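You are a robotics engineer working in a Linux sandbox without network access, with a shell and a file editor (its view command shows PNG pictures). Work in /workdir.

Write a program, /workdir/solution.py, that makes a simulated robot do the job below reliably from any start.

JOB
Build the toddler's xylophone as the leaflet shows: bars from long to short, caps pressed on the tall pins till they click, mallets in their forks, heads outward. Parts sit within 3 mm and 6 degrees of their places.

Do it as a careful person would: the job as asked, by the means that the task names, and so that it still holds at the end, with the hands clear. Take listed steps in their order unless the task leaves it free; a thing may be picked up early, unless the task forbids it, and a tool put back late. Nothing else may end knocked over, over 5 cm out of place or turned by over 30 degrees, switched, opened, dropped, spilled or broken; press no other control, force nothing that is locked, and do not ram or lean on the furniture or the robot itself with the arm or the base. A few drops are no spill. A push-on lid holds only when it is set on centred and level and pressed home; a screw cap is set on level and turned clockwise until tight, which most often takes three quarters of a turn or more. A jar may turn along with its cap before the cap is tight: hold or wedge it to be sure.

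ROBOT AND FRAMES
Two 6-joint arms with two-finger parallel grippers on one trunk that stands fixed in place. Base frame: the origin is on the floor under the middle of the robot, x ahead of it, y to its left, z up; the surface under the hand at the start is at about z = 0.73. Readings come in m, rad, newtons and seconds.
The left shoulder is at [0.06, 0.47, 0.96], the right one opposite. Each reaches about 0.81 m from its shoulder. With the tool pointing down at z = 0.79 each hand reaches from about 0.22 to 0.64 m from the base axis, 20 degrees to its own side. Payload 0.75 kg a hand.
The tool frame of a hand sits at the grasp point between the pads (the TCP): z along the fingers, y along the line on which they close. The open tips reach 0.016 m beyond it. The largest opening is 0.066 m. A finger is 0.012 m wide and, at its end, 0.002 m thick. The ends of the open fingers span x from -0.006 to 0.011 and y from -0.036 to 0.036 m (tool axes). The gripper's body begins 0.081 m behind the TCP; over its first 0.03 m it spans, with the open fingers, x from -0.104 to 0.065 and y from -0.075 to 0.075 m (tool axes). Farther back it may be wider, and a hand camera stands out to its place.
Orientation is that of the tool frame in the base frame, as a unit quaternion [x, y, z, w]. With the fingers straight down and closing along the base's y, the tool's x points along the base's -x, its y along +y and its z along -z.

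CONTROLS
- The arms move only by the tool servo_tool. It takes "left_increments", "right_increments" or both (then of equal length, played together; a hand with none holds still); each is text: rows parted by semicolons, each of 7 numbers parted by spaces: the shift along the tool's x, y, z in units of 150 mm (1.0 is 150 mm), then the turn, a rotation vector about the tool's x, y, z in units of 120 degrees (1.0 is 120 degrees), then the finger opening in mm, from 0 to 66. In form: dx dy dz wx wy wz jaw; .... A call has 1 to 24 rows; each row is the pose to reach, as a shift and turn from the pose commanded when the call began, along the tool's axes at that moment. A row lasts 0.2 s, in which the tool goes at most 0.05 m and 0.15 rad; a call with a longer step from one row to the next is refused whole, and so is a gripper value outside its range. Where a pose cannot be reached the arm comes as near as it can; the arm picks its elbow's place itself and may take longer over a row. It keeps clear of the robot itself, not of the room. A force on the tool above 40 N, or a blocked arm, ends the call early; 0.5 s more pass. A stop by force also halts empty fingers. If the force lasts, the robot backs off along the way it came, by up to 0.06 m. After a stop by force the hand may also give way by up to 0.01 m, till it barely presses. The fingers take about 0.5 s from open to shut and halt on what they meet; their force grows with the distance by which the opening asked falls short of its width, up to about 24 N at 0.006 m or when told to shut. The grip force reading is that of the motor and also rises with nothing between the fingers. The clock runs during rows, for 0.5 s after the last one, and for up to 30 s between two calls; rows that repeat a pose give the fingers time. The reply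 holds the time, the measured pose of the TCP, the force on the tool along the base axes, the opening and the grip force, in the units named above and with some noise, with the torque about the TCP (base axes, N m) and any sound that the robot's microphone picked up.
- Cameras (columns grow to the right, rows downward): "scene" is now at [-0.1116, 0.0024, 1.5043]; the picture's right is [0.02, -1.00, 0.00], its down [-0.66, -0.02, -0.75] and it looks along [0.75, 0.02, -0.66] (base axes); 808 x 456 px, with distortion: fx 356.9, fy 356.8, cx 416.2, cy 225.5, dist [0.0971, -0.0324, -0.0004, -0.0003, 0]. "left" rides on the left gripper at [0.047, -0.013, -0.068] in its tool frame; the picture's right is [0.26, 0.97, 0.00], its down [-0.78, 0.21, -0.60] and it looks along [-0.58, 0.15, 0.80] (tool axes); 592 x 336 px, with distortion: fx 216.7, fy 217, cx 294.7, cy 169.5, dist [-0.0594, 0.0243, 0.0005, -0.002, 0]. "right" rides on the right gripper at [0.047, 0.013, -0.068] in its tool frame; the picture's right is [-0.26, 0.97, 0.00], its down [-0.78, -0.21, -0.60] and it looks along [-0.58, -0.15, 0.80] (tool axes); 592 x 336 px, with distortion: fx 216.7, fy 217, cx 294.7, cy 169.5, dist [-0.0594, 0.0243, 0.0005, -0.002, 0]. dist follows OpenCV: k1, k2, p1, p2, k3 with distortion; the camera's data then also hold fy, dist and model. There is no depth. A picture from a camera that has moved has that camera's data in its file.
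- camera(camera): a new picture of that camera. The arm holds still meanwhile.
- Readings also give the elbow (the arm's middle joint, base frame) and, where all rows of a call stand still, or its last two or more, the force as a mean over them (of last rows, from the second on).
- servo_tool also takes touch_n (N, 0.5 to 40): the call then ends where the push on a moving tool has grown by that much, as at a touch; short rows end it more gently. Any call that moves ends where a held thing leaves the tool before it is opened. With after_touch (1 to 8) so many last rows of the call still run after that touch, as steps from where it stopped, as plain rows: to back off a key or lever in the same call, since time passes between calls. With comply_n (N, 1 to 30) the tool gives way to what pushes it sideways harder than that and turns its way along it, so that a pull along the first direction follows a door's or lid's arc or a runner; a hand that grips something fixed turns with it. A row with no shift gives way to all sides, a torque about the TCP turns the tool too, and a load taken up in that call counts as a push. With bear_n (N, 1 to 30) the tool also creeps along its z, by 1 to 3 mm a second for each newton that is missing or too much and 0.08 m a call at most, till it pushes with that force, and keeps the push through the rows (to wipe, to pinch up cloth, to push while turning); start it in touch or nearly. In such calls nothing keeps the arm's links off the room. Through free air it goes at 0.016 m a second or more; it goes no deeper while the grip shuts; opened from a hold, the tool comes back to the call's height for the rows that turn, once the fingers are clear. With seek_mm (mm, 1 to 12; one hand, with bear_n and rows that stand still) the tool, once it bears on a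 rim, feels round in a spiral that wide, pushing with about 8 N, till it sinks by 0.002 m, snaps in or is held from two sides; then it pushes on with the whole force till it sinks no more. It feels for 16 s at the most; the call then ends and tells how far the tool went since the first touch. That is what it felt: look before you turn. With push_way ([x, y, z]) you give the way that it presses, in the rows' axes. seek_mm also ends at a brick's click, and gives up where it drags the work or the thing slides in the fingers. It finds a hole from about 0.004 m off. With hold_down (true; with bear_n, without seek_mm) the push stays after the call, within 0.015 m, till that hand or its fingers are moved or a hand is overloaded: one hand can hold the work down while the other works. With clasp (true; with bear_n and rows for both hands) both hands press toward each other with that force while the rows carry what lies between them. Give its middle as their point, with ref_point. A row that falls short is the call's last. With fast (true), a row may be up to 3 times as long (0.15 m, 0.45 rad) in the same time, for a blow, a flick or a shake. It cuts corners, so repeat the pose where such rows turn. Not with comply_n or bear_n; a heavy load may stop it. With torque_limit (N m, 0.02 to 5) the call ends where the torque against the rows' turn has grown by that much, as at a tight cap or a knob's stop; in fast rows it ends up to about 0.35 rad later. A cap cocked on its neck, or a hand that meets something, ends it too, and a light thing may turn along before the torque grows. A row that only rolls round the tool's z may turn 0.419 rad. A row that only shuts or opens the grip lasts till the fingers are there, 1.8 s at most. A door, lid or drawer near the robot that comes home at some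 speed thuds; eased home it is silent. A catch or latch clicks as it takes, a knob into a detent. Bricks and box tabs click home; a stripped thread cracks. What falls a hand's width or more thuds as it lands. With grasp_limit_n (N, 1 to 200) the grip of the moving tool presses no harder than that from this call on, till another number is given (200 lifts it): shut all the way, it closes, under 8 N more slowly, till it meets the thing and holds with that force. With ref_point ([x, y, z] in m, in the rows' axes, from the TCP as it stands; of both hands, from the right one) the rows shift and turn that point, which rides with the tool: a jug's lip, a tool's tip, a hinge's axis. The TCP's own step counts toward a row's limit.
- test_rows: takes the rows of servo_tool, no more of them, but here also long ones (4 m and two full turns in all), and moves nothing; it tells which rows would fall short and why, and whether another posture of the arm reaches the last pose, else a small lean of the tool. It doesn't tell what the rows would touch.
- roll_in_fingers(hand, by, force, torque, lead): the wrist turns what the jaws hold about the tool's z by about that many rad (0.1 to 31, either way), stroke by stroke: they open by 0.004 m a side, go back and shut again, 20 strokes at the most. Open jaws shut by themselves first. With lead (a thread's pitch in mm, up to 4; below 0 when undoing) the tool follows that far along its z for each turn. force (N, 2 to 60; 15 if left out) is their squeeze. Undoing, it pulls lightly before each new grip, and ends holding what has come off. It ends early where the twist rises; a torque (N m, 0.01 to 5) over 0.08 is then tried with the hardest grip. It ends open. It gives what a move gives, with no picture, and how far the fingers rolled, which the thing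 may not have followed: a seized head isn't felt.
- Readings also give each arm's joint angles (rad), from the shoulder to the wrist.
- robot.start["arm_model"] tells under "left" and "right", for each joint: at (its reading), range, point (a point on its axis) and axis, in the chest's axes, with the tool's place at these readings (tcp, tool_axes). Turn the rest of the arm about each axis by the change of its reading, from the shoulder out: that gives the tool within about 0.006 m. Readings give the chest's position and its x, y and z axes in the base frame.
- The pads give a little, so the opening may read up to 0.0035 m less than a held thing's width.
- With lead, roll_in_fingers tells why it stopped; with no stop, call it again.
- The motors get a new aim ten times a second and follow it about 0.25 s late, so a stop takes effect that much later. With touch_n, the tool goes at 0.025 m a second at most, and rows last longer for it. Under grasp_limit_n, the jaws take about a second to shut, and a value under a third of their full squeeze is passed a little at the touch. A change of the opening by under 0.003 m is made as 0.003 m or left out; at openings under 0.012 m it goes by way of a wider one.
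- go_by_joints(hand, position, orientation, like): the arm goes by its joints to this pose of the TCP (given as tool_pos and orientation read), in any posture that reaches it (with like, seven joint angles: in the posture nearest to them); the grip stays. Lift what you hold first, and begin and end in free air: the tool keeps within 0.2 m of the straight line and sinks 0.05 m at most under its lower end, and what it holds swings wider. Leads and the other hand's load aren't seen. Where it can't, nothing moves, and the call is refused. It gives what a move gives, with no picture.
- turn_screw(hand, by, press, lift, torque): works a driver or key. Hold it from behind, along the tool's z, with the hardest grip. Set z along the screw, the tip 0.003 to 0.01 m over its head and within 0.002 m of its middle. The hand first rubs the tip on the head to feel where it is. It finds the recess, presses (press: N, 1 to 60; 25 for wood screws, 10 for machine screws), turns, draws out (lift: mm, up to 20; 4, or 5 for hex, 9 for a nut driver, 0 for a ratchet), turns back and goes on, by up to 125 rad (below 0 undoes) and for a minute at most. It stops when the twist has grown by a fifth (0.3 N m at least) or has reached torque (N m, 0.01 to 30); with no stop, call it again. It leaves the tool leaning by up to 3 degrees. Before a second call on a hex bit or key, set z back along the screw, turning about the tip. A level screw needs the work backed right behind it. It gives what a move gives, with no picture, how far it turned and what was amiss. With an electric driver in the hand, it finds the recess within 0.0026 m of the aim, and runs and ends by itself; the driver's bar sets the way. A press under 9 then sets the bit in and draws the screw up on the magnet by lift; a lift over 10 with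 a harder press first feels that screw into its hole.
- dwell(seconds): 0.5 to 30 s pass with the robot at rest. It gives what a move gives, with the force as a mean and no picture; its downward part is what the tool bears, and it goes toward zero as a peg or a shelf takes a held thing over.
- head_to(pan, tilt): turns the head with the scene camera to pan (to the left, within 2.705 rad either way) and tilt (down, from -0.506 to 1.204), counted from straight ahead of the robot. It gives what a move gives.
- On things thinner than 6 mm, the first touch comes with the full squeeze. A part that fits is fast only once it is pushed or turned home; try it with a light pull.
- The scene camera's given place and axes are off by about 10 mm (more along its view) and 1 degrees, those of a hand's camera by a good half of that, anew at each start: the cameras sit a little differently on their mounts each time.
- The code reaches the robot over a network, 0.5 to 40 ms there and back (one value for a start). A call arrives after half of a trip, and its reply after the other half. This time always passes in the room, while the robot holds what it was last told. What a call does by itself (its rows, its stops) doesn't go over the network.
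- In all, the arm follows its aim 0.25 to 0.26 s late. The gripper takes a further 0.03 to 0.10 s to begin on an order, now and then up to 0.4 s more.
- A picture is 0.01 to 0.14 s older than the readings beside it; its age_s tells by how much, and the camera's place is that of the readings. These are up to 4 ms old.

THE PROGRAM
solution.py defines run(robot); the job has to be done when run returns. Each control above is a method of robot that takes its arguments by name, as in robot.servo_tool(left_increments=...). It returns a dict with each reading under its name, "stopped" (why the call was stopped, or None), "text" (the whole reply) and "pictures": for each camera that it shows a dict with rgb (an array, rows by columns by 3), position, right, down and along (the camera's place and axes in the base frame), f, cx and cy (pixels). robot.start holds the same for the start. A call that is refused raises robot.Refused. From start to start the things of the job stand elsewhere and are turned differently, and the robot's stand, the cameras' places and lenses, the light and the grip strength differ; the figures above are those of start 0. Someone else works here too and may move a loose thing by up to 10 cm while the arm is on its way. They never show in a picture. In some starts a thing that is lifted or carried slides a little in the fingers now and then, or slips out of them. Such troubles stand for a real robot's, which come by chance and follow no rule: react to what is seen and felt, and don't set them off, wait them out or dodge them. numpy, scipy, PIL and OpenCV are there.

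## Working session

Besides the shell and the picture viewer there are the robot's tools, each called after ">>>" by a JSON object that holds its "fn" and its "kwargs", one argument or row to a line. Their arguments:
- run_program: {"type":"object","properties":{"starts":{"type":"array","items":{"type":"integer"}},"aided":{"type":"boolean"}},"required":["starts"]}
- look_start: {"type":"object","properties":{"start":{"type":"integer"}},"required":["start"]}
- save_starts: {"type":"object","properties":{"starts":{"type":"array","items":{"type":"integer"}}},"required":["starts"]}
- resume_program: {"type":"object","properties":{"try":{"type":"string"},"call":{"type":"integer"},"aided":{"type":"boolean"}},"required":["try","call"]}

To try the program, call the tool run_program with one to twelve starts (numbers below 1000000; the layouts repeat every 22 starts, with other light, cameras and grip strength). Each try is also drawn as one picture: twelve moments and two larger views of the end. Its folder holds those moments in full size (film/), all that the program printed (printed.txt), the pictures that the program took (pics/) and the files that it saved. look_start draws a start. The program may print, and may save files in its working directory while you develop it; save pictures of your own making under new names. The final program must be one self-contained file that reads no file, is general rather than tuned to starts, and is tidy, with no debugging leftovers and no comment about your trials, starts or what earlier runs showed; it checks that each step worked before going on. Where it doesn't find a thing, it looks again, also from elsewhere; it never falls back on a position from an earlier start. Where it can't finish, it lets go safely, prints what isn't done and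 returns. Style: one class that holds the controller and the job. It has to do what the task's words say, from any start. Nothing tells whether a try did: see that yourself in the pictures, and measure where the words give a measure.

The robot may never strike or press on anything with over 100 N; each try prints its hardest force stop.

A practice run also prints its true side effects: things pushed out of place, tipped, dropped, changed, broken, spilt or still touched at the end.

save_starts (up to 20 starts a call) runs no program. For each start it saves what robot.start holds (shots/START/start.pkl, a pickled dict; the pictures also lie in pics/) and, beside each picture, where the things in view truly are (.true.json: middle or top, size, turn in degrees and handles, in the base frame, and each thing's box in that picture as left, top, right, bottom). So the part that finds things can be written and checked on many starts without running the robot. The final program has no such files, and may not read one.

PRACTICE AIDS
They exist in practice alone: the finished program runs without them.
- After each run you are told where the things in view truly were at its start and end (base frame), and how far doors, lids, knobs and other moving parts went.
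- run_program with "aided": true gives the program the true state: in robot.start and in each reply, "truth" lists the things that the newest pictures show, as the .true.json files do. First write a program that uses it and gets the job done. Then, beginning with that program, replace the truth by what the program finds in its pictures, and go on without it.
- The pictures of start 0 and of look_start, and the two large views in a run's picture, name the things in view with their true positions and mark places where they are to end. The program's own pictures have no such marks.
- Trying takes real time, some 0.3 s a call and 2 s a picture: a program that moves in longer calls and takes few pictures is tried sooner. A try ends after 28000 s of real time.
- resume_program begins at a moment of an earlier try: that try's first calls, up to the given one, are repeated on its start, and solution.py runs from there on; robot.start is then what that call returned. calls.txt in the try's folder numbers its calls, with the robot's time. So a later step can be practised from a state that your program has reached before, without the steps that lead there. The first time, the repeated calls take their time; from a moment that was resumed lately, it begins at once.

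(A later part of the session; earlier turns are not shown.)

>>> {"fn": "run_program", "kwargs": {
  "starts": [0,2,11,12,14,15,20,5,8,17]
}}

```text
start 0: the program ran to its end; ended at 151 s after 125 calls; force stops 0; side effects: none; picture: runs/008_start0/film.png
truly, at the start (base frame, m): xylophone frame middle [0.521, -0.035, 0.766], turned -90.0 degrees; red tone bar middle [0.595, -0.326, 0.744], turned -88.0 degrees; orange tone bar middle [0.595, 0.2, 0.744], turned -93.0 degrees; yellow tone bar middle [0.575, 0.417, 0.744], turned 69.0 degrees; green tone bar middle [0.595, -0.382, 0.744], turned -91.0 degrees; teal tone bar middle [0.595, -0.27, 0.744], turned -88.0 degrees; blue tone bar middle [0.485, 0.322, 0.744], turned -69.0 degrees; purple tone bar middle [0.611, -0.467, 0.744], turned 119.0 degrees; pink tone bar middle [0.697, 0.343, 0.744], turned -98.0 degrees; xylophone mallet middle [0.676, 0.062, 0.755], turned 90.0 degrees; xylophone mallet middle [0.675, -0.133, 0.755], turned -90.0 degrees; pin cap middle [0.683, 0.271, 0.746], turned 70.0 degrees; pin cap middle [0.391, -0.404, 0.746], turned -65.0 degrees; pin cap middle [0.395, 0.183, 0.746], turned 4.0 degrees; pin cap middle [0.37, -0.296, 0.737], turned -21.0 degrees; pin cap middle [0.396, 0.224, 0.746], turned -126.0 degrees
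truly, at the end (base frame, m): xylophone frame middle [0.521, -0.035, 0.766], turned -90.0 degrees; red tone bar middle [0.595, -0.326, 0.744], turned -88.0 degrees; orange tone bar middle [0.595, 0.2, 0.744], turned -93.0 degrees; yellow tone bar middle [0.575, 0.417, 0.744], turned 69.0 degrees; green tone bar middle [0.595, -0.382, 0.744], turned -91.0 degrees; teal tone bar middle [0.595, -0.27, 0.744], turned -88.0 degrees; blue tone bar middle [0.485, 0.322, 0.744], turned -69.0 degrees; purple tone bar middle [0.611, -0.467, 0.744], turned 119.0 degrees; pink tone bar middle [0.697, 0.343, 0.744], turned -98.0 degrees; xylophone mallet middle [0.676, 0.062, 0.755], turned 90.0 degrees; xylophone mallet middle [0.675, -0.133, 0.755], turned -90.0 degrees; pin cap middle [0.683, 0.271, 0.746], turned 70.0 degrees; pin cap middle [0.391, -0.404, 0.746], turned -65.0 degrees; pin cap middle [0.395, 0.183, 0.746], turned 4.0 degrees; pin cap middle [0.37, -0.296, 0.737], turned -21.0 degrees; pin cap middle [0.396, 0.224, 0.746], turned -126.0 degrees
-0.6  0.5] [ -5.  -40.9 -16.    3.5  -9.4  -1.8] 118.8
right [ 0.6  1.6 -2. ] 0 [ 0.   1.6 -2. ] [ 0.2 -0.3  0.1] [ -6.7 -40.9  -3.3   3.5 -18.5  -1.8] 119.9
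right [ 0.6  1.6 -2. ] 1 [-0.2  1.2 -2. ] [ 0.2 -0.5  0.2] [ -7.9 -48.4  -3.3   3.5 -18.5   7.1] 121.0
right [ 0.6  1.6 -2. ] 2 [-0.9 -0.8  0. ] [ 0.  -0.3  0.2] [ -7.9 -45.7  -3.3   3.5 -18.5   4.7] 122.0
right [ 0.6  1.6 -2. ] 3 [-0.2 -0.7  0.5] [-0.2 -0.1  0.2] [ -7.9 -45.7 -11.4   3.5 -14.1   4.7] 123.1
right [-0.2  2.   0. ] 0 [ 0.5 -1.6 -0.8] [ 0.1 -0.3  0.3] [ -7.9 -45.7  -7.4   7.6 -15.8   4.7] 124.2
right [-0.2  2.   0. ] 1 [-1.3  0.6 -0.9] [ 0.2 -0.3  0.1] [ -7.9 -45.7  -9.8   5.4 -15.8   4.7] 125.2
right [-0.2  2.   0. ] 2 [0.4 0.  0.9] [ 0.1 -0.1 -0.1] [ -6.9 -45.7  -8.8   5.4 -15.8   4.7] 126.3
right [-0.2  2.   0. ] 3 [-0.3 -0.1 -0.2] [ 0.1 -0.5  0.1] [ -6.9 -45.7  -8.8   5.4 -16.6   8.1] 127.5
right [-1.   0.5  0. ] 0 [-1.4 -1.6 -0.9] [-0.  -0.4 -0. ] [ -6.9 -42.3  -8.8   6.6 -16.6   1.2] 128.6
right [-1.   0.5  0. ] 1 [-1.6  1.5  1.3] [ 0.1 -0.1  0.1] [ -6.9 -42.3 -11.8   3.5 -12.8   1.2] 129.7
right [-1.   0.5  0. ] 2 [-0.   0.7  2.2] [-0.   0.2 -0. ] [ -7.6 -42.3 -16.2   3.5  -8.2   1.2] 130.8
right [-1.   0.5  0. ] 3 [-0.2 -0.8 -1.1] [-0.  -0.3 -0.1] [ -6.9 -42.3 -16.2   3.5  -9.7   1.2] 131.8
right [ 0.  0. 30.] 0 [ 0.4 -1.4 -1.3] [-0.3 -0.1 -0.1] [ -6.9 -42.4 -19.7   4.   -9.7   1.2] 133.3
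right [ 0.  0. 30.] 1 [ 1.3 -0.6  1.3] [-0.2 -0.1 -0. ] [ -6.9 -43.6 -11.8   6.5  -9.7   1.2] 134.3
right [ 0.  0. 30.] 2 [-1.5 -1.  -3. ] [-0.1 -0.5  0. ] [ -6.9 -43.6 -11.8   5.5  -9.   -9.2] 135.5
right [ 0.  0. 30.] 3 [-1.4 -0.7 -0.4] [-0.2 -0.2 -0.1] [ -6.9 -39.8 -18.9   5.5  -9.   -9.2] 136.6
right [  0.   0. -20.] 0 [ 1.7 -1.3  0.1] [-0.   0.1  0.1] [ -3.3 -39.8 -18.9   5.5 -10.1  -9.2] 137.8
right [  0.   0. -20.] 1 [ 0.2 -0.1  1.4] [-0.1  0.2 -0.1] [ -3.3 -36.2 -18.9   4.6 -10.1 -12.5] 138.9
right [  0.   0. -20.] 2 [-0.1  0.7  1.6] [ 0.   0.3 -0.2] [ -3.3 -36.2 -18.1   4.6  -8.2 -12.5] 140.0
right [  0.   0. -20.] 3 [-1.  -0.6 -4.1] [-0.  -0.3 -0.2] [ -4.  -36.2 -18.1   4.6 -13.6 -12.5] 141.2
right [  0.   0. -10.] 0 [1.7 1.7 2.9] [0.1 0.6 0.8] [ -4.  -36.2 -11.3   4.6 -14.1 -12.5] 142.3
right [  0.   0. -10.] 1 [2.  1.7 3.4] [-0.   0.7  0.8] [ -4.6 -36.2 -11.3   4.6 -14.1  -4.7] 143.4
right [  0.   0. -10.] 2 [1.7 0.3 2.4] [-0.2  0.3  0.8] [ -4.6 -36.1 -11.3   4.6 -14.1   2.8] 144.4
right [  0.   0. -10.] 3 [-0.4  0.  -0.5] [-0.2 -0.1 -0. ] [ -4.6 -36.1 -11.3   3.9 -14.2   1.7] 145.5

start 2: the program ran to its end; ended at 35 s after 31 calls; force stops 0; side effects: none; picture: runs/008_start2/film.png
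truly, at the start (base frame, m): xylophone frame middle [0.536, 0.014, 0.766], turned -89.0 degrees; red tone bar middle [0.595, -0.276, 0.744], turned -88.0 degrees; orange tone bar middle [0.595, 0.25, 0.744], turned -93.0 degrees; yellow tone bar middle [0.643, 0.408, 0.744], turned -86.0 degrees; green tone bar middle [0.595, -0.332, 0.744], turned -91.0 degrees; teal tone bar middle [0.595, -0.22, 0.744], turned -88.0 degrees; blue tone bar middle [0.641, 0.356, 0.744], turned -81.0 degrees; purple tone bar middle [0.578, -0.426, 0.744], turned -18.0 degrees; pink tone bar middle [0.459, 0.424, 0.744], turned -127.0 degrees; xylophone mallet middle [0.676, 0.112, 0.755], turned 90.0 degrees; xylophone mallet middle [0.676, -0.083, 0.755], turned -90.0 degrees; pin cap middle [0.733, 0.298, 0.737], turned 6.0 degrees; pin cap middle [0.463, -0.368, 0.746], turned -60.0 degrees; pin cap middle [0.506, 0.357, 0.746], turned -169.0 degrees; pin cap middle [0.476, -0.228, 0.746], turned 35.0 degrees; pin cap middle [0.395, 0.048, 0.746], turned 115.0 degrees
truly, at the end (base frame, m): xylophone frame middle [0.536, 0.014, 0.766], turned -89.0 degrees; red tone bar middle [0.595, -0.276, 0.744], turned -88.0 degrees; orange tone bar middle [0.595, 0.25, 0.744], turned -93.0 degrees; yellow tone bar middle [0.643, 0.408, 0.744], turned -86.0 degrees; green tone bar middle [0.595, -0.332, 0.744], turned -91.0 degrees; teal tone bar middle [0.595, -0.22, 0.744], turned -88.0 degrees; blue tone bar middle [0.641, 0.356, 0.744], turned -81.0 degrees; purple tone bar middle [0.578, -0.426, 0.744], turned -18.0 degrees; pink tone bar middle [0.459, 0.424, 0.744], turned -127.0 degrees; xylophone mallet middle [0.676, 0.112, 0.755], turned 90.0 degrees; xylophone mallet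 middle [0.676, -0.083, 0.755], turned -90.0 degrees; pin cap middle [0.733, 0.298, 0.737], turned 6.0 degrees; pin cap middle [0.463, -0.368, 0.746], turned -60.0 degrees; pin cap middle [0.506, 0.357, 0.746], turned -169.0 degrees; pin cap middle [0.476, -0.228, 0.746], turned 35.0 degrees; pin cap middle [0.395, 0.048, 0.746], turned 115.0 degrees
left 0.62 [-1.7 -0.1  3.   0.4 -0.3  0.4] 9.0
left 0.42 [-0.8  0.3  3.7  0.4 -0.1  0.1] 10.6
left 0.43 [-1.7  2.7  1.2 -0.2  0.   0.1] 12.4
left 0.33 [-0.7  0.1  2.  -0.1 -0.1 -0.1] 14.6
left 0.35 [-0.8 -1.8  2.5  0.2  0.1 -0.2] 16.6
left 0.44 [ 0.1 -1.   1.3  0.3 -0.1  0. ] 18.6
left 0.63 [-0.4 -0.3 -0.5 -0.4 -0.1 -0.1] 20.6
right 0.62 [-2.3 -0.7  0.8 -0.3 -0.4 -0.2] 23.0
right 0.42 [-0.6  1.   3.2 -0.3 -0.3  0. ] 24.6
right 0.43 [-1.6 -2.   1.7  0.2 -0.1  0. ] 26.4
right 0.33 [ 0.1  0.7  2.3 -0.1 -0.3  0.2] 28.6
right 0.35 [-0.7  1.6  3.1 -0.   0.   0. ] 30.6
right 0.44 [ 0.2  0.   2.4 -0.5  0.1 -0. ] 32.6
right 0.63 [ 0.1 -1.1 -1.3  0.1 -0.2 -0.1] 34.6

start 11: the program ran to its end; ended at 34 s after 31 calls; force stops 0; side effects: none; picture: runs/008_start11/film.png
truly, at the start (base frame, m): xylophone frame middle [0.521, 0.015, 0.766], turned -90.0 degrees; red tone bar middle [0.595, -0.276, 0.744], turned -88.0 degrees; orange tone bar middle [0.595, 0.25, 0.744], turned -93.0 degrees; yellow tone bar middle [0.563, 0.448, 0.744], turned -90.0 degrees; green tone bar middle [0.593, -0.44, 0.744], turned -89.0 degrees; teal tone bar middle [0.595, -0.22, 0.744], turned -88.0 degrees; blue tone bar middle [0.595, 0.362, 0.744], turned -93.0 degrees; purple tone bar middle [0.451, -0.383, 0.744], turned 45.0 degrees; pink tone bar middle [0.595, 0.306, 0.744], turned -91.0 degrees; xylophone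 mallet middle [0.676, 0.113, 0.755], turned 90.0 degrees; xylophone mallet middle [0.676, -0.083, 0.755], turned -90.0 degrees; pin cap middle [0.444, 0.334, 0.746], turned 162.0 degrees; pin cap middle [0.338, -0.369, 0.738], turned 114.0 degrees; pin cap middle [0.471, 0.403, 0.746], turned 8.0 degrees; pin cap middle [0.562, -0.392, 0.746], turned -19.0 degrees; pin cap middle [0.468, 0.285, 0.746], turned 81.0 degrees
truly, at the end (base frame, m): xylophone frame middle [0.521, 0.015, 0.766], turned -90.0 degrees; red tone bar middle [0.595, -0.276, 0.744], turned -88.0 degrees; orange tone bar middle [0.595, 0.25, 0.744], turned -93.0 degrees; yellow tone bar middle [0.563, 0.448, 0.744], turned -90.0 degrees; green tone bar middle [0.593, -0.44, 0.744], turned -89.0 degrees; teal tone bar middle [0.595, -0.22, 0.744], turned -88.0 degrees; blue tone bar middle [0.595, 0.362, 0.744], turned -93.0 degrees; purple tone bar middle [0.451, -0.383, 0.744], turned 45.0 degrees; pink tone bar middle [0.595, 0.306, 0.744], turned -91.0 degrees; xylophone mallet middle [0.676, 0.113, 0.755], turned 90.0 degrees; xylophone mallet middle [0.676, -0.083, 0.755], turned -90.0 degrees; pin cap middle [0.444, 0.334, 0.746], turned 162.0 degrees; pin cap middle [0.338, -0.369, 0.738], turned 114.0 degrees; pin cap middle [0.471, 0.403, 0.746], turned 8.0 degrees; pin cap middle [0.562, -0.392, 0.746], turned -19.0 degrees; pin cap middle [0.468, 0.285, 0.746], turned 81.0 degrees
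left 0.62 [-2.1  1.2  2.2 -0.1 -0.1  0.3] 8.8
left 0.42 [-2.2 -1.   4.5  0.  -0.3 -0.1] 10.3
left 0.43 [-2.5  2.7  2.1 -0.2 -0.4  0.1] 12.1
left 0.33 [-1.2  0.9  1.3 -0.2 -0.6  0. ] 14.2
left 0.35 [ 0.7 -3.7  2.4 -0.  -0.4 -0.4] 16.1
left 0.44 [-0.5 -1.7  2.4  0.2 -0.1  0.2] 18.1
left 0.63 [-1.9  0.8  0.6  0.  -0.5 -0.2] 20.0
right 0.62 [-1.5  0.6 -1.  -0.3 -0.1 -0.2] 22.4
right 0.42 [-2.2  0.6  2.5 -0.3  0.   0. ] 23.9
right 0.43 [-1.3 -3.3  0.7  0.  -0.3  0.1] 25.7
right 0.33 [-0.9 -0.5  1.8  0.2 -0.4 -0. ] 27.8
right 0.35 [-0.5  0.5  2.  -0.1 -0.3  0.2] 29.8
right 0.44 [ 0.3  1.2  2.4 -0.3 -0.1  0.1] 31.7
right 0.63 [-0.8 -2.6 -0.5 -0.  -0.2  0.2] 33.7

start 12: the program ran to its end; ended at 34 s after 31 calls; force stops 0; side effects: none; picture: runs/008_start12/film.png
truly, at the start (base frame, m): xylophone frame middle [0.521, -0.035, 0.766], turned -90.0 degrees; red tone bar middle [0.595, -0.326, 0.744], turned -88.0 degrees; orange tone bar middle [0.595, 0.2, 0.744], turned -93.0 degrees; yellow tone bar middle [0.539, 0.374, 0.744], turned 178.0 degrees; green tone bar middle [0.441, -0.434, 0.744], turned -174.0 degrees; teal tone bar middle [0.595, -0.27, 0.744], turned -88.0 degrees; blue tone bar middle [0.711, 0.319, 0.744], turned 17.0 degrees; purple tone bar middle [0.561, -0.496, 0.744], turned -171.0 degrees; pink tone bar middle [0.618, 0.291, 0.744], turned -12.0 degrees; xylophone mallet middle [0.676, 0.062, 0.755], turned 90.0 degrees; xylophone mallet middle [0.675, -0.133, 0.755], turned -90.0 degrees; pin cap middle [0.347, 0.031, 0.737], turned 55.0 degrees; pin cap middle [0.709, -0.362, 0.746], turned 4.0 degrees; pin cap middle [0.49, 0.214, 0.746], turned -155.0 degrees; pin cap middle [0.626, -0.479, 0.746], turned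 -161.0 degrees; pin cap middle [0.389, 0.0, 0.746], turned 91.0 degrees
truly, at the end (base frame, m): xylophone frame middle [0.521, -0.035, 0.766], turned -90.0 degrees; red tone bar middle [0.595, -0.326, 0.744], turned -88.0 degrees; orange tone bar middle [0.595, 0.2, 0.744], turned -93.0 degrees; yellow tone bar middle [0.539, 0.374, 0.744], turned 178.0 degrees; green tone bar middle [0.441, -0.434, 0.744], turned -174.0 degrees; teal tone bar middle [0.595, -0.27, 0.744], turned -88.0 degrees; blue tone bar middle [0.711, 0.319, 0.744], turned 17.0 degrees; purple tone bar middle [0.561, -0.496, 0.744], turned -171.0 degrees; pink tone bar middle [0.618, 0.291, 0.744], turned -12.0 degrees; xylophone mallet middle [0.676, 0.062, 0.755], turned 90.0 degrees; xylophone mallet middle [0.675, -0.133, 0.755], turned -90.0 degrees; pin cap middle [0.347, 0.031, 0.737], turned 55.0 degrees; pin cap middle [0.709, -0.362, 0.746], turned 4.0 degrees; pin cap middle [0.49, 0.214, 0.746], turned -155.0 degrees; pin cap middle [0.389, 0.0, 0.746], turned 91.0 degrees; pin cap middle [0.479, -0.31, 0.746], turned 141.0 degrees
left 0.62 [ 0.  -0.3  2.4  0.   0.1  0.3] 9.0
left 0.42 [-0.2  0.7  2.5  0.2  0.2  0.1] 10.5
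left 0.43 [-2.5  2.   1.3 -0.3  0.   0. ] 12.2
left 0.33 [-0.2  0.5  1.6 -0.2 -0.5 -0.1] 14.4
left 0.35 [ 0.4 -0.8  2.7  0.3  0.  -0. ] 16.4
left 0.44 [-0.6 -1.1  0.7  0.3  0.  -0. ] 18.4
left 0.63 [-0.3  0.6 -0.4 -0.2 -0.2  0.1] 20.3
right 0.62 [-1.7 -0.7  2.1  0.  -0.1 -0.1] 22.7
right 0.42 [-0.1 -0.4  3.2 -0.1 -0.1  0.2] 24.2
right 0.43 [-2.6 -0.9  2.5  0.2 -0.4  0. ] 26.1
right 0.33 [-0.6 -1.3  1.7  0.1 -0.3  0.1] 28.2
right 0.35 [-1.1  0.7  2.8 -0.3  0.  -0.2] 30.1
right 0.44 [-1.2  0.9  1.5 -0.6 -0.2  0. ] 32.2
right 0.63 [-1.  -0.5 -1.3  0.1 -0.5  0.1] 34.1

start 14: the program ran to its end; ended at 34 s after 31 calls; force stops 0; side effects: none; picture: runs/008_start14/film.png
truly, at the start (base frame, m): xylophone frame middle [0.521, -0.035, 0.766], turned -90.0 degrees; red tone bar middle [0.439, -0.448, 0.744], turned -23.0 degrees; orange tone bar middle [0.496, 0.24, 0.744], turned -173.0 degrees; yellow tone bar middle [0.366, 0.187, 0.742], turned 153.0 degrees; green tone bar middle [0.564, -0.379, 0.744], turned 174.0 degrees; teal tone bar middle [0.595, -0.27, 0.744], turned -88.0 degrees; blue tone bar middle [0.592, 0.226, 0.744], turned -148.0 degrees; purple tone bar middle [0.672, -0.469, 0.744], turned -179.0 degrees; pink tone bar middle [0.742, 0.254, 0.735], turned -175.0 degrees; xylophone mallet middle [0.676, 0.062, 0.755], turned 90.0 degrees; xylophone mallet middle [0.675, -0.133, 0.755], turned -90.0 degrees; pin cap middle [0.469, 0.376, 0.746], turned 60.0 degrees; pin cap middle [0.469, -0.304, 0.746], turned -57.0 degrees; pin cap middle [0.697, 0.352, 0.746], turned 169.0 degrees; pin cap middle [0.52, -0.31, 0.746], turned -37.0 degrees; pin cap middle [0.431, 0.293, 0.746], turned 158.0 degrees
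truly, at the end (base frame, m): xylophone frame middle [0.521, -0.035, 0.766], turned -90.0 degrees; red tone bar middle [0.439, -0.448, 0.744], turned -23.0 degrees; orange tone bar middle [0.496, 0.24, 0.744], turned -173.0 degrees; yellow tone bar middle [0.366, 0.187, 0.742], turned 153.0 degrees; green tone bar middle [0.564, -0.379, 0.744], turned 174.0 degrees; teal tone bar middle [0.595, -0.27, 0.744], turned -88.0 degrees; blue tone bar middle [0.592, 0.226, 0.744], turned -148.0 degrees; purple tone bar middle [0.672, -0.469, 0.744], turned -179.0 degrees; pink tone bar middle [0.742, 0.254, 0.735], turned -175.0 degrees; xylophone mallet middle [0.676, 0.062, 0.755], turned 90.0 degrees; xylophone mallet middle [0.675, -0.133, 0.755], turned -90.0 degrees; pin cap middle [0.469, 0.376, 0.746], turned 60.0 degrees; pin cap middle [0.469, -0.304, 0.746], turned -57.0 degrees; pin cap middle [0.697, 0.352, 0.746], turned 169.0 degrees; pin cap middle [0.52, -0.31, 0.746], turned -37.0 degrees; pin cap middle [0.431, 0.293, 0.746], turned 158.0 degrees
left 0.62 [ 2.2  0.7 -1.6 -0.3  0.4 -0.1] 9.0
left 0.42 [-0.3  0.9  2.6 -0.   0.2 -0.4] 10.5
left 0.43 [-2.1  2.7  1.3 -0.3 -0.4  0.3] 12.2
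left 0.33 [-1.5  0.6  1.7 -0.  -0.3 -0.1] 14.4
left 0.35 [-1.5  0.1  3.3  0.4 -0.1  0.1] 16.3
left 0.44 [-2.7 -4.   1.   0.5 -0.2  0.1] 18.3
left 0.63 [ 0.6 -0.7 -1.7  0.2 -0.2 -0.3] 20.2
right 0.62 [-1.5 -2.1  3.  -0.2 -0.1 -0.1] 22.6
right 0.42 [-1.2  1.4  1.6 -0.4 -0.3  0.1] 24.1
right 0.43 [-1.9 -2.6  4.3  0.2 -0.2 -0.2] 25.8
right 0.33 [ 0.9  0.9  1.7  0.  -0.3 -0.1] 28.0
right 0.35 [ 0.2  5.1  2.4 -0.1  0.1 -0. ] 29.9
right 0.44 [ 3.1 -0.4 -0.1 -0.3  0.1 -0.1] 31.9
right 0.63 [ 1.3 -4.9 -0.4 -0.  -0.3  0.1] 33.8

start 15: the program ran to its end; ended at 34 s after 31 calls; force stops 0; side effects: none; picture: runs/008_start15/film.png
truly, at the start (base frame, m): xylophone frame middle [0.521, 0.015, 0.766], turned -90.0 degrees; red tone bar middle [0.595, -0.276, 0.744], turned -88.0 degrees; orange tone bar middle [0.595, 0.25, 0.744], turned -93.0 degrees; yellow tone bar middle [0.648, 0.445, 0.744], turned 57.0 degrees; green tone bar middle [0.595, -0.332, 0.744], turned -91.0 degrees; teal tone bar middle [0.595, -0.22, 0.744], turned -88.0 degrees; blue tone bar middle [0.729, 0.351, 0.743], turned -94.0 degrees; purple tone bar middle [0.517, -0.444, 0.744], turned -88.0 degrees; pink tone bar middle [0.517, 0.382, 0.744], turned 25.0 degrees; xylophone mallet middle [0.676, 0.112, 0.755], turned 90.0 degrees; xylophone mallet middle [0.676, -0.083, 0.755], turned -90.0 degrees; pin cap middle [0.683, 0.289, 0.746], turned 61.0 degrees; pin cap middle [0.604, -0.472, 0.737], turned 59.0 degrees; pin cap middle [0.709, 0.255, 0.746], turned -172.0 degrees; pin cap middle [0.719, -0.269, 0.746], turned -12.0 degrees; pin cap middle [0.384, 0.091, 0.746], turned -73.0 degrees
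truly, at the end (base frame, m): xylophone frame middle [0.521, 0.015, 0.766], turned -90.0 degrees; red tone bar middle [0.595, -0.276, 0.744], turned -88.0 degrees; orange tone bar middle [0.595, 0.25, 0.744], turned -93.0 degrees; yellow tone bar middle [0.648, 0.445, 0.744], turned 57.0 degrees; green tone bar middle [0.595, -0.332, 0.744], turned -91.0 degrees; teal tone bar middle [0.595, -0.22, 0.744], turned -88.0 degrees; blue tone bar middle [0.729, 0.351, 0.743], turned -94.0 degrees; purple tone bar middle [0.517, -0.444, 0.744], turned -88.0 degrees; pink tone bar middle [0.517, 0.382, 0.744], turned 25.0 degrees; xylophone mallet middle [0.676, 0.112, 0.755], turned 90.0 degrees; xylophone mallet middle [0.676, -0.083, 0.755], turned -90.0 degrees; pin cap middle [0.683, 0.289, 0.746], turned 61.0 degrees; pin cap middle [0.604, -0.472, 0.737], turned 59.0 degrees; pin cap middle [0.709, 0.255, 0.746], turned -172.0 degrees; pin cap middle [0.719, -0.269, 0.746], turned -12.0 degrees; pin cap middle [0.384, 0.091, 0.746], turned -73.0 degrees
left 0.62 [-2.6  1.1 -2.2 -0.4 -0.3  0.4] 9.0
left 0.42 [-0.9 -0.6  3.2  0.1  0.3  0. ] 10.6
left 0.43 [-2.3  2.   2.7 -0.2 -0.4  0.2] 12.5
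left 0.33 [-1.1 -0.8  2.2  0.1 -0.5 -0.1] 14.6
left 0.35 [-1.4  0.6  3.4  0.2  0.  -0.2] 16.6
left 0.44 [-0.  -2.  -2.   0.5 -0.3  0.1] 18.6
left 0.63 [ 1.1  2.9 -0.4 -0.  -0.5  0. ] 20.5
right 0.62 [-3.3 -2.8  1.1 -0.2 -0.4 -0.1] 22.9
right 0.42 [ 1.5  1.9  2.7 -0.3  0.   0.3] 24.5
right 0.43 [-2.3 -3.6  1.3  0.2 -0.1 -0.1] 26.4
right 0.33 [-0.1 -0.7  0.8  0.1 -0.6  0.2] 28.5
right 0.35 [ 0.3  1.2  2.6 -0.2 -0.3  0.2] 30.5
right 0.44 [ 1.1  3.   2.6 -0.3 -0.2  0.1] 32.4
right 0.63 [ 2.4 -3.4  1.7 -0.1 -0.1  0.1] 34.4

start 20: the program ran to its end; ended at 34 s after 31 calls; force stops 0; side effects: none; picture: runs/008_start20/film.png
truly, at the start (base frame, m): xylophone frame middle [0.521, -0.035, 0.766], turned -90.0 degrees; red tone bar middle [0.424, -0.39, 0.744], turned 100.0 degrees; orange tone bar middle [0.595, 0.2, 0.744], turned -93.0 degrees; yellow tone bar middle [0.573, 0.421, 0.744], turned 36.0 degrees; green tone bar middle [0.595, -0.382, 0.744], turned -91.0 degrees; teal tone bar middle [0.595, -0.27, 0.744], turned -88.0 degrees; blue tone bar middle [0.676, 0.267, 0.744], turned -70.0 degrees; purple tone bar middle [0.658, -0.466, 0.744], turned 48.0 degrees; pink tone bar middle [0.704, 0.358, 0.744], turned 93.0 degrees; xylophone mallet middle [0.676, 0.062, 0.755], turned 90.0 degrees; xylophone mallet middle [0.675, -0.133, 0.755], turned -90.0 degrees; pin cap middle [0.396, 0.107, 0.746], turned 116.0 degrees; pin cap middle [0.43, -0.33, 0.746], turned -25.0 degrees; pin cap middle [0.452, 0.297, 0.746], turned 169.0 degrees; pin cap middle [0.691, -0.342, 0.746], turned 165.0 degrees; pin cap middle [0.396, 0.322, 0.746], turned -34.0 degrees
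truly, at the end (base frame, m): xylophone frame middle [0.521, -0.035, 0.766], turned -90.0 degrees; red tone bar middle [0.424, -0.39, 0.744], turned 100.0 degrees; orange tone bar middle [0.595, 0.2, 0.744], turned -93.0 degrees; yellow tone bar middle [0.573, 0.421, 0.744], turned 36.0 degrees; green tone bar middle [0.595, -0.382, 0.744], turned -91.0 degrees; teal tone bar middle [0.595, -0.27, 0.744], turned -88.0 degrees; blue tone bar middle [0.676, 0.267, 0.744], turned -70.0 degrees; purple tone bar middle [0.658, -0.466, 0.744], turned 48.0 degrees; pink tone bar middle [0.704, 0.358, 0.744], turned 93.0 degrees; xylophone mallet middle [0.676, 0.062, 0.755], turned 90.0 degrees; xylophone mallet middle [0.675, -0.133, 0.755], turned -90.0 degrees; pin cap middle [0.396, 0.107, 0.746], turned 116.0 degrees; pin cap middle [0.43, -0.33, 0.746], turned -25.0 degrees; pin cap middle [0.452, 0.297, 0.746], turned 169.0 degrees; pin cap middle [0.691, -0.342, 0.746], turned 165.0 degrees; pin cap middle [0.396, 0.322, 0.746], turned -34.0 degrees
left 0.62 [-0.6 -1.5  2.2  0.1  0.   0. ] 9.0
left 0.42 [-1.  -0.6  2.   0.3 -0.3 -0.1] 10.5
left 0.43 [-2.   2.   1.2 -0.3 -0.1  0. ] 12.2
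left 0.33 [-0.9 -0.1  2.5 -0.2 -0.3  0. ] 14.4
left 0.35 [ 0.2 -0.6  2.3  0.3 -0.3  0.2] 16.3
left 0.44 [-0.1 -0.9  1.3  0.5 -0.3 -0. ] 18.3
left 0.63 [-0.4  0.7 -2.  -0.2 -0.4 -0.3] 20.2
right 0.62 [-2.3  1.8 -0.1 -0.1 -0.3 -0.3] 22.6
right 0.42 [ 1.2 -0.4  3.2  0.1  0.2  0.1] 24.1
right 0.43 [-0.5 -1.6  0.8  0.2 -0.3 -0.1] 25.8
right 0.33 [-0.6  0.   2.6 -0.  -0.5 -0.1] 28.0
right 0.35 [ 1.1  1.1  1.9 -0.4 -0.1  0. ] 29.9
right 0.44 [ 0.1  0.8  0.1 -0.6 -0.3  0. ] 31.9
right 0.63 [-1.5 -1.2 -2.7  0.2 -0.3  0. ] 33.8

start 5: the program ran to its end; ended at 34 s after 31 calls; force stops 0; side effects: none; picture: runs/008_start5/film.png
truly, at the start (base frame, m): xylophone frame middle [0.521, -0.035, 0.766], turned -90.0 degrees; red tone bar middle [0.531, -0.504, 0.742], turned 100.0 degrees; orange tone bar middle [0.595, 0.2, 0.744], turned -93.0 degrees; yellow tone bar middle [0.535, 0.378, 0.744], turned -97.0 degrees; green tone bar middle [0.694, -0.352, 0.744], turned 120.0 degrees; teal tone bar middle [0.595, -0.27, 0.744], turned -88.0 degrees; blue tone bar middle [0.698, 0.353, 0.744], turned -169.0 degrees; purple tone bar middle [0.555, -0.442, 0.744], turned 96.0 degrees; pink tone bar middle [0.595, 0.256, 0.744], turned -91.0 degrees; xylophone mallet middle [0.676, 0.063, 0.755], turned 90.0 degrees; xylophone mallet middle [0.676, -0.133, 0.755], turned -90.0 degrees; pin cap middle [0.404, 0.341, 0.746], turned 84.0 degrees; pin cap middle [0.399, -0.422, 0.746], turned 65.0 degrees; pin cap middle [0.388, 0.088, 0.746], turned -60.0 degrees; pin cap middle [0.5, -0.249, 0.746], turned -1.0 degrees; pin cap middle [0.438, 0.325, 0.746], turned 4.0 degrees
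truly, at the end (base frame, m): xylophone frame middle [0.521, -0.035, 0.766], turned -90.0 degrees; red tone bar middle [0.531, -0.504, 0.742], turned 100.0 degrees; orange tone bar middle [0.595, 0.2, 0.744], turned -93.0 degrees; yellow tone bar middle [0.535, 0.378, 0.744], turned -97.0 degrees; green tone bar middle [0.694, -0.352, 0.744], turned 120.0 degrees; teal tone bar middle [0.595, -0.27, 0.744], turned -88.0 degrees; blue tone bar middle [0.698, 0.353, 0.744], turned -169.0 degrees; purple tone bar middle [0.555, -0.442, 0.744], turned 96.0 degrees; pink tone bar middle [0.595, 0.256, 0.744], turned -91.0 degrees; xylophone mallet middle [0.676, 0.063, 0.755], turned 90.0 degrees; xylophone mallet middle [0.676, -0.133, 0.755], turned -90.0 degrees; pin cap middle [0.404, 0.341, 0.746], turned 84.0 degrees; pin cap middle [0.399, -0.422, 0.746], turned 65.0 degrees; pin cap middle [0.388, 0.088, 0.746], turned -60.0 degrees; pin cap middle [0.5, -0.249, 0.746], turned -1.0 degrees; pin cap middle [0.438, 0.325, 0.746], turned 4.0 degrees
left 0.62 [-0.4  0.9  2.1 -0.   0.1  0.1] 8.9
left 0.42 [-1.4 -1.3  2.6  0.1  0.1  0. ] 10.5
left 0.43 [-2.9  2.1  1.9 -0.1 -0.3  0.1] 12.3
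left 0.33 [ 1.   0.5  3.6 -0.1 -0.5 -0.3] 14.5
left 0.35 [ 1.4 -1.1 -0.1 -0.1  0.  -0.1] 16.4
left 0.44 [ 3.2 -1.5  1.4  0.3 -0.2  0. ] 18.1
left 0.63 [-0.9  0.7  3.9 -0.1 -0.4 -0. ] 20.1
right 0.62 [-1.8  1.2  1.8 -0.2  0.  -0.2] 22.4
right 0.42 [ 0.2  1.2  2.   0.   0.  -0.1] 24.0
right 0.43 [-2.9 -2.6  1.7  0.1 -0.2 -0. ] 25.7
right 0.33 [ 0.2 -1.8  2.4  0.  -0.4  0.3] 27.8
right 0.35 [-1.6  4.7  1.5 -0.1 -0.4  0.3] 29.8
right 0.44 [ 0.5 -0.1  1.7 -0.3 -0.2  0.3] 31.7
right 0.63 [-1.7 -1.4  2.5 -0.1 -0.5 -0. ] 33.6

start 8: the program ran to its end; ended at 35 s after 31 calls; force stops 0; side effects: none; picture: runs/008_start8/film.png
truly, at the start (base frame, m): xylophone frame middle [0.521, -0.035, 0.766], turned -90.0 degrees; red tone bar middle [0.652, -0.388, 0.744], turned -99.0 degrees; orange tone bar middle [0.595, 0.2, 0.744], turned -93.0 degrees; yellow tone bar middle [0.422, 0.343, 0.744], turned -7.0 degrees; green tone bar middle [0.372, -0.304, 0.742], turned 11.0 degrees; teal tone bar middle [0.57, -0.255, 0.744], turned -82.0 degrees; blue tone bar middle [0.562, 0.412, 0.744], turned -33.0 degrees; purple tone bar middle [0.589, -0.506, 0.743], turned -133.0 degrees; pink tone bar middle [0.595, 0.256, 0.744], turned -91.0 degrees; xylophone mallet middle [0.676, 0.063, 0.755], turned 90.0 degrees; xylophone mallet middle [0.676, -0.133, 0.755], turned -90.0 degrees; pin cap middle [0.681, 0.388, 0.746], turned 81.0 degrees; pin cap middle [0.494, -0.398, 0.746], turned -94.0 degrees; pin cap middle [0.696, 0.209, 0.746], turned 37.0 degrees; pin cap middle [0.462, -0.355, 0.746], turned 145.0 degrees; pin cap middle [0.674, 0.35, 0.746], turned -61.0 degrees
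truly, at the end (base frame, m): xylophone frame middle [0.521, -0.035, 0.766], turned -90.0 degrees; red tone bar middle [0.652, -0.388, 0.744], turned -99.0 degrees; orange tone bar middle [0.595, 0.2, 0.744], turned -93.0 degrees; yellow tone bar middle [0.422, 0.343, 0.744], turned -7.0 degrees; green tone bar middle [0.372, -0.304, 0.742], turned 11.0 degrees; teal tone bar middle [0.57, -0.255, 0.744], turned -82.0 degrees; blue tone bar middle [0.562, 0.412, 0.744], turned -33.0 degrees; purple tone bar middle [0.589, -0.506, 0.743], turned -133.0 degrees; pink tone bar middle [0.595, 0.256, 0.744], turned -91.0 degrees; xylophone mallet middle [0.676, 0.063, 0.755], turned 90.0 degrees; xylophone mallet middle [0.676, -0.133, 0.755], turned -90.0 degrees; pin cap middle [0.681, 0.388, 0.746], turned 81.0 degrees; pin cap middle [0.494, -0.398, 0.746], turned -94.0 degrees; pin cap middle [0.696, 0.209, 0.746], turned 37.0 degrees; pin cap middle [0.462, -0.355, 0.746], turned 145.0 degrees; pin cap middle [0.674, 0.35, 0.746], turned -61.0 degrees
left 0.62 [-1.3  3.1  0.8 -0.4  0.   0.1] 9.6
left 0.42 [ 0.2 -2.   3.5  0.1  0.4  0. ] 11.1
left 0.43 [-3.5  2.3  1.9 -0.1 -0.5  0. ] 12.9
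left 0.33 [-0.8  0.3  0.9 -0.1 -0.3 -0.3] 15.1
left 0.35 [-0.2 -1.5  2.1  0.3 -0.4  0.1] 17.1
left 0.44 [-0.5 -0.4  0.9  0.4 -0.1 -0.1] 19.1
left 0.63 [-0.4  0.9 -0.4  0.1 -0.2  0. ] 21.1
right 0.62 [-4.3 -1.2  1.7 -0.1 -0.3 -0.1] 23.5
right 0.42 [-0.9  0.9  3.4 -0.4 -0.3  0.1] 25.1
right 0.43 [-2.6 -3.8  0.4  0.6 -0.2  0.1] 26.9
right 0.33 [-0.9  0.6  1.5  0.  -0.3  0.1] 29.1
right 0.35 [-0.8  2.1  1.6 -0.3 -0.3  0.3] 31.0
right 0.44 [ 0.5  1.9  0.9 -0.5 -0.2  0.2] 32.8
right 0.63 [-2.3 -0.6 -2.2  0.2 -0.4  0. ] 34.8

start 17: the program ran to its end; ended at 35 s after 31 calls; force stops 0; side effects: none; picture: runs/008_start17/film.png
truly, at the start (base frame, m): xylophone frame middle [0.521, -0.035, 0.766], turned -90.0 degrees; red tone bar middle [0.646, -0.512, 0.743], turned -171.0 degrees; orange tone bar middle [0.595, 0.2, 0.744], turned -93.0 degrees; yellow tone bar middle [0.651, 0.401, 0.744], turned 91.0 degrees; green tone bar middle [0.535, -0.39, 0.744], turned -89.0 degrees; teal tone bar middle [0.595, -0.27, 0.744], turned -88.0 degrees; blue tone bar middle [0.595, 0.312, 0.744], turned -93.0 degrees; purple tone bar middle [0.531, -0.457, 0.744], turned -108.0 degrees; pink tone bar middle [0.595, 0.256, 0.744], turned -91.0 degrees; xylophone mallet middle [0.676, 0.063, 0.755], turned 90.0 degrees; xylophone mallet middle [0.676, -0.133, 0.755], turned -90.0 degrees; pin cap middle [0.436, 0.281, 0.746], turned 28.0 degrees; pin cap middle [0.616, -0.312, 0.746], turned 36.0 degrees; pin cap middle [0.441, 0.358, 0.746], turned -11.0 degrees; pin cap middle [0.411, -0.282, 0.746], turned 46.0 degrees; pin cap middle [0.489, 0.34, 0.746], turned -27.0 degrees
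truly, at the end (base frame, m): xylophone frame middle [0.521, -0.035, 0.766], turned -90.0 degrees; red tone bar middle [0.646, -0.512, 0.743], turned -171.0 degrees; orange tone bar middle [0.595, 0.2, 0.744], turned -93.0 degrees; yellow tone bar middle [0.651, 0.401, 0.744], turned 91.0 degrees; green tone bar middle [0.535, -0.39, 0.744], turned -89.0 degrees; teal tone bar middle [0.595, -0.27, 0.744], turned -88.0 degrees; blue tone bar middle [0.595, 0.312, 0.744], turned -93.0 degrees; purple tone bar middle [0.531, -0.457, 0.744], turned -108.0 degrees; pink tone bar middle [0.595, 0.256, 0.744], turned -91.0 degrees; xylophone mallet middle [0.676, 0.063, 0.755], turned 90.0 degrees; xylophone mallet middle [0.676, -0.133, 0.755], turned -90.0 degrees; pin cap middle [0.436, 0.281, 0.746], turned 28.0 degrees; pin cap middle [0.616, -0.312, 0.746], turned 36.0 degrees; pin cap middle [0.441, 0.358, 0.746], turned -11.0 degrees; pin cap middle [0.411, -0.282, 0.746], turned 46.0 degrees; pin cap middle [0.489, 0.34, 0.746], turned -27.0 degrees
left 0.62 [-1.5  0.2  3.3  0.   0.   0.6] 9.1
left 0.42 [-0.9  0.1  3.2  0.2  0.   0.4] 10.6
left 0.43 [-1.1  1.8  2.1 -0.2 -0.3 -0. ] 12.4
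left 0.33 [-1.5  0.1  2.3 -0.  -0.5 -0.2] 14.6
left 0.35 [ 0.  -0.7  1.9  0.3 -0.3  0.1] 16.6
left 0.44 [-0.5 -0.6  0.6  0.3 -0.2 -0.1] 18.6
left 0.63 [-0.8  0.4 -0.9 -0.1 -0.2 -0.4] 20.6
right 0.62 [-0.9 -0.2  0.9 -0.3 -0.3  0. ] 23.0
right 0.42 [-0.5  0.3  1.7  0.2  0.1  0.2] 24.6
right 0.43 [-2.1 -2.1  1.1  0.2 -0.3  0. ] 26.4
right 0.33 [ 0.1 -0.5  2.5  0.2 -0.5  0.3] 28.6
right 0.35 [-0.   1.2  2.2 -0.4 -0.3  0. ] 30.6
right 0.44 [ 0.5  0.3  1.  -0.4  0.1 -0.1] 32.5
right 0.63 [ 0.1 -0.8  1.1  0.  -0.4  0.5] 34.5
```

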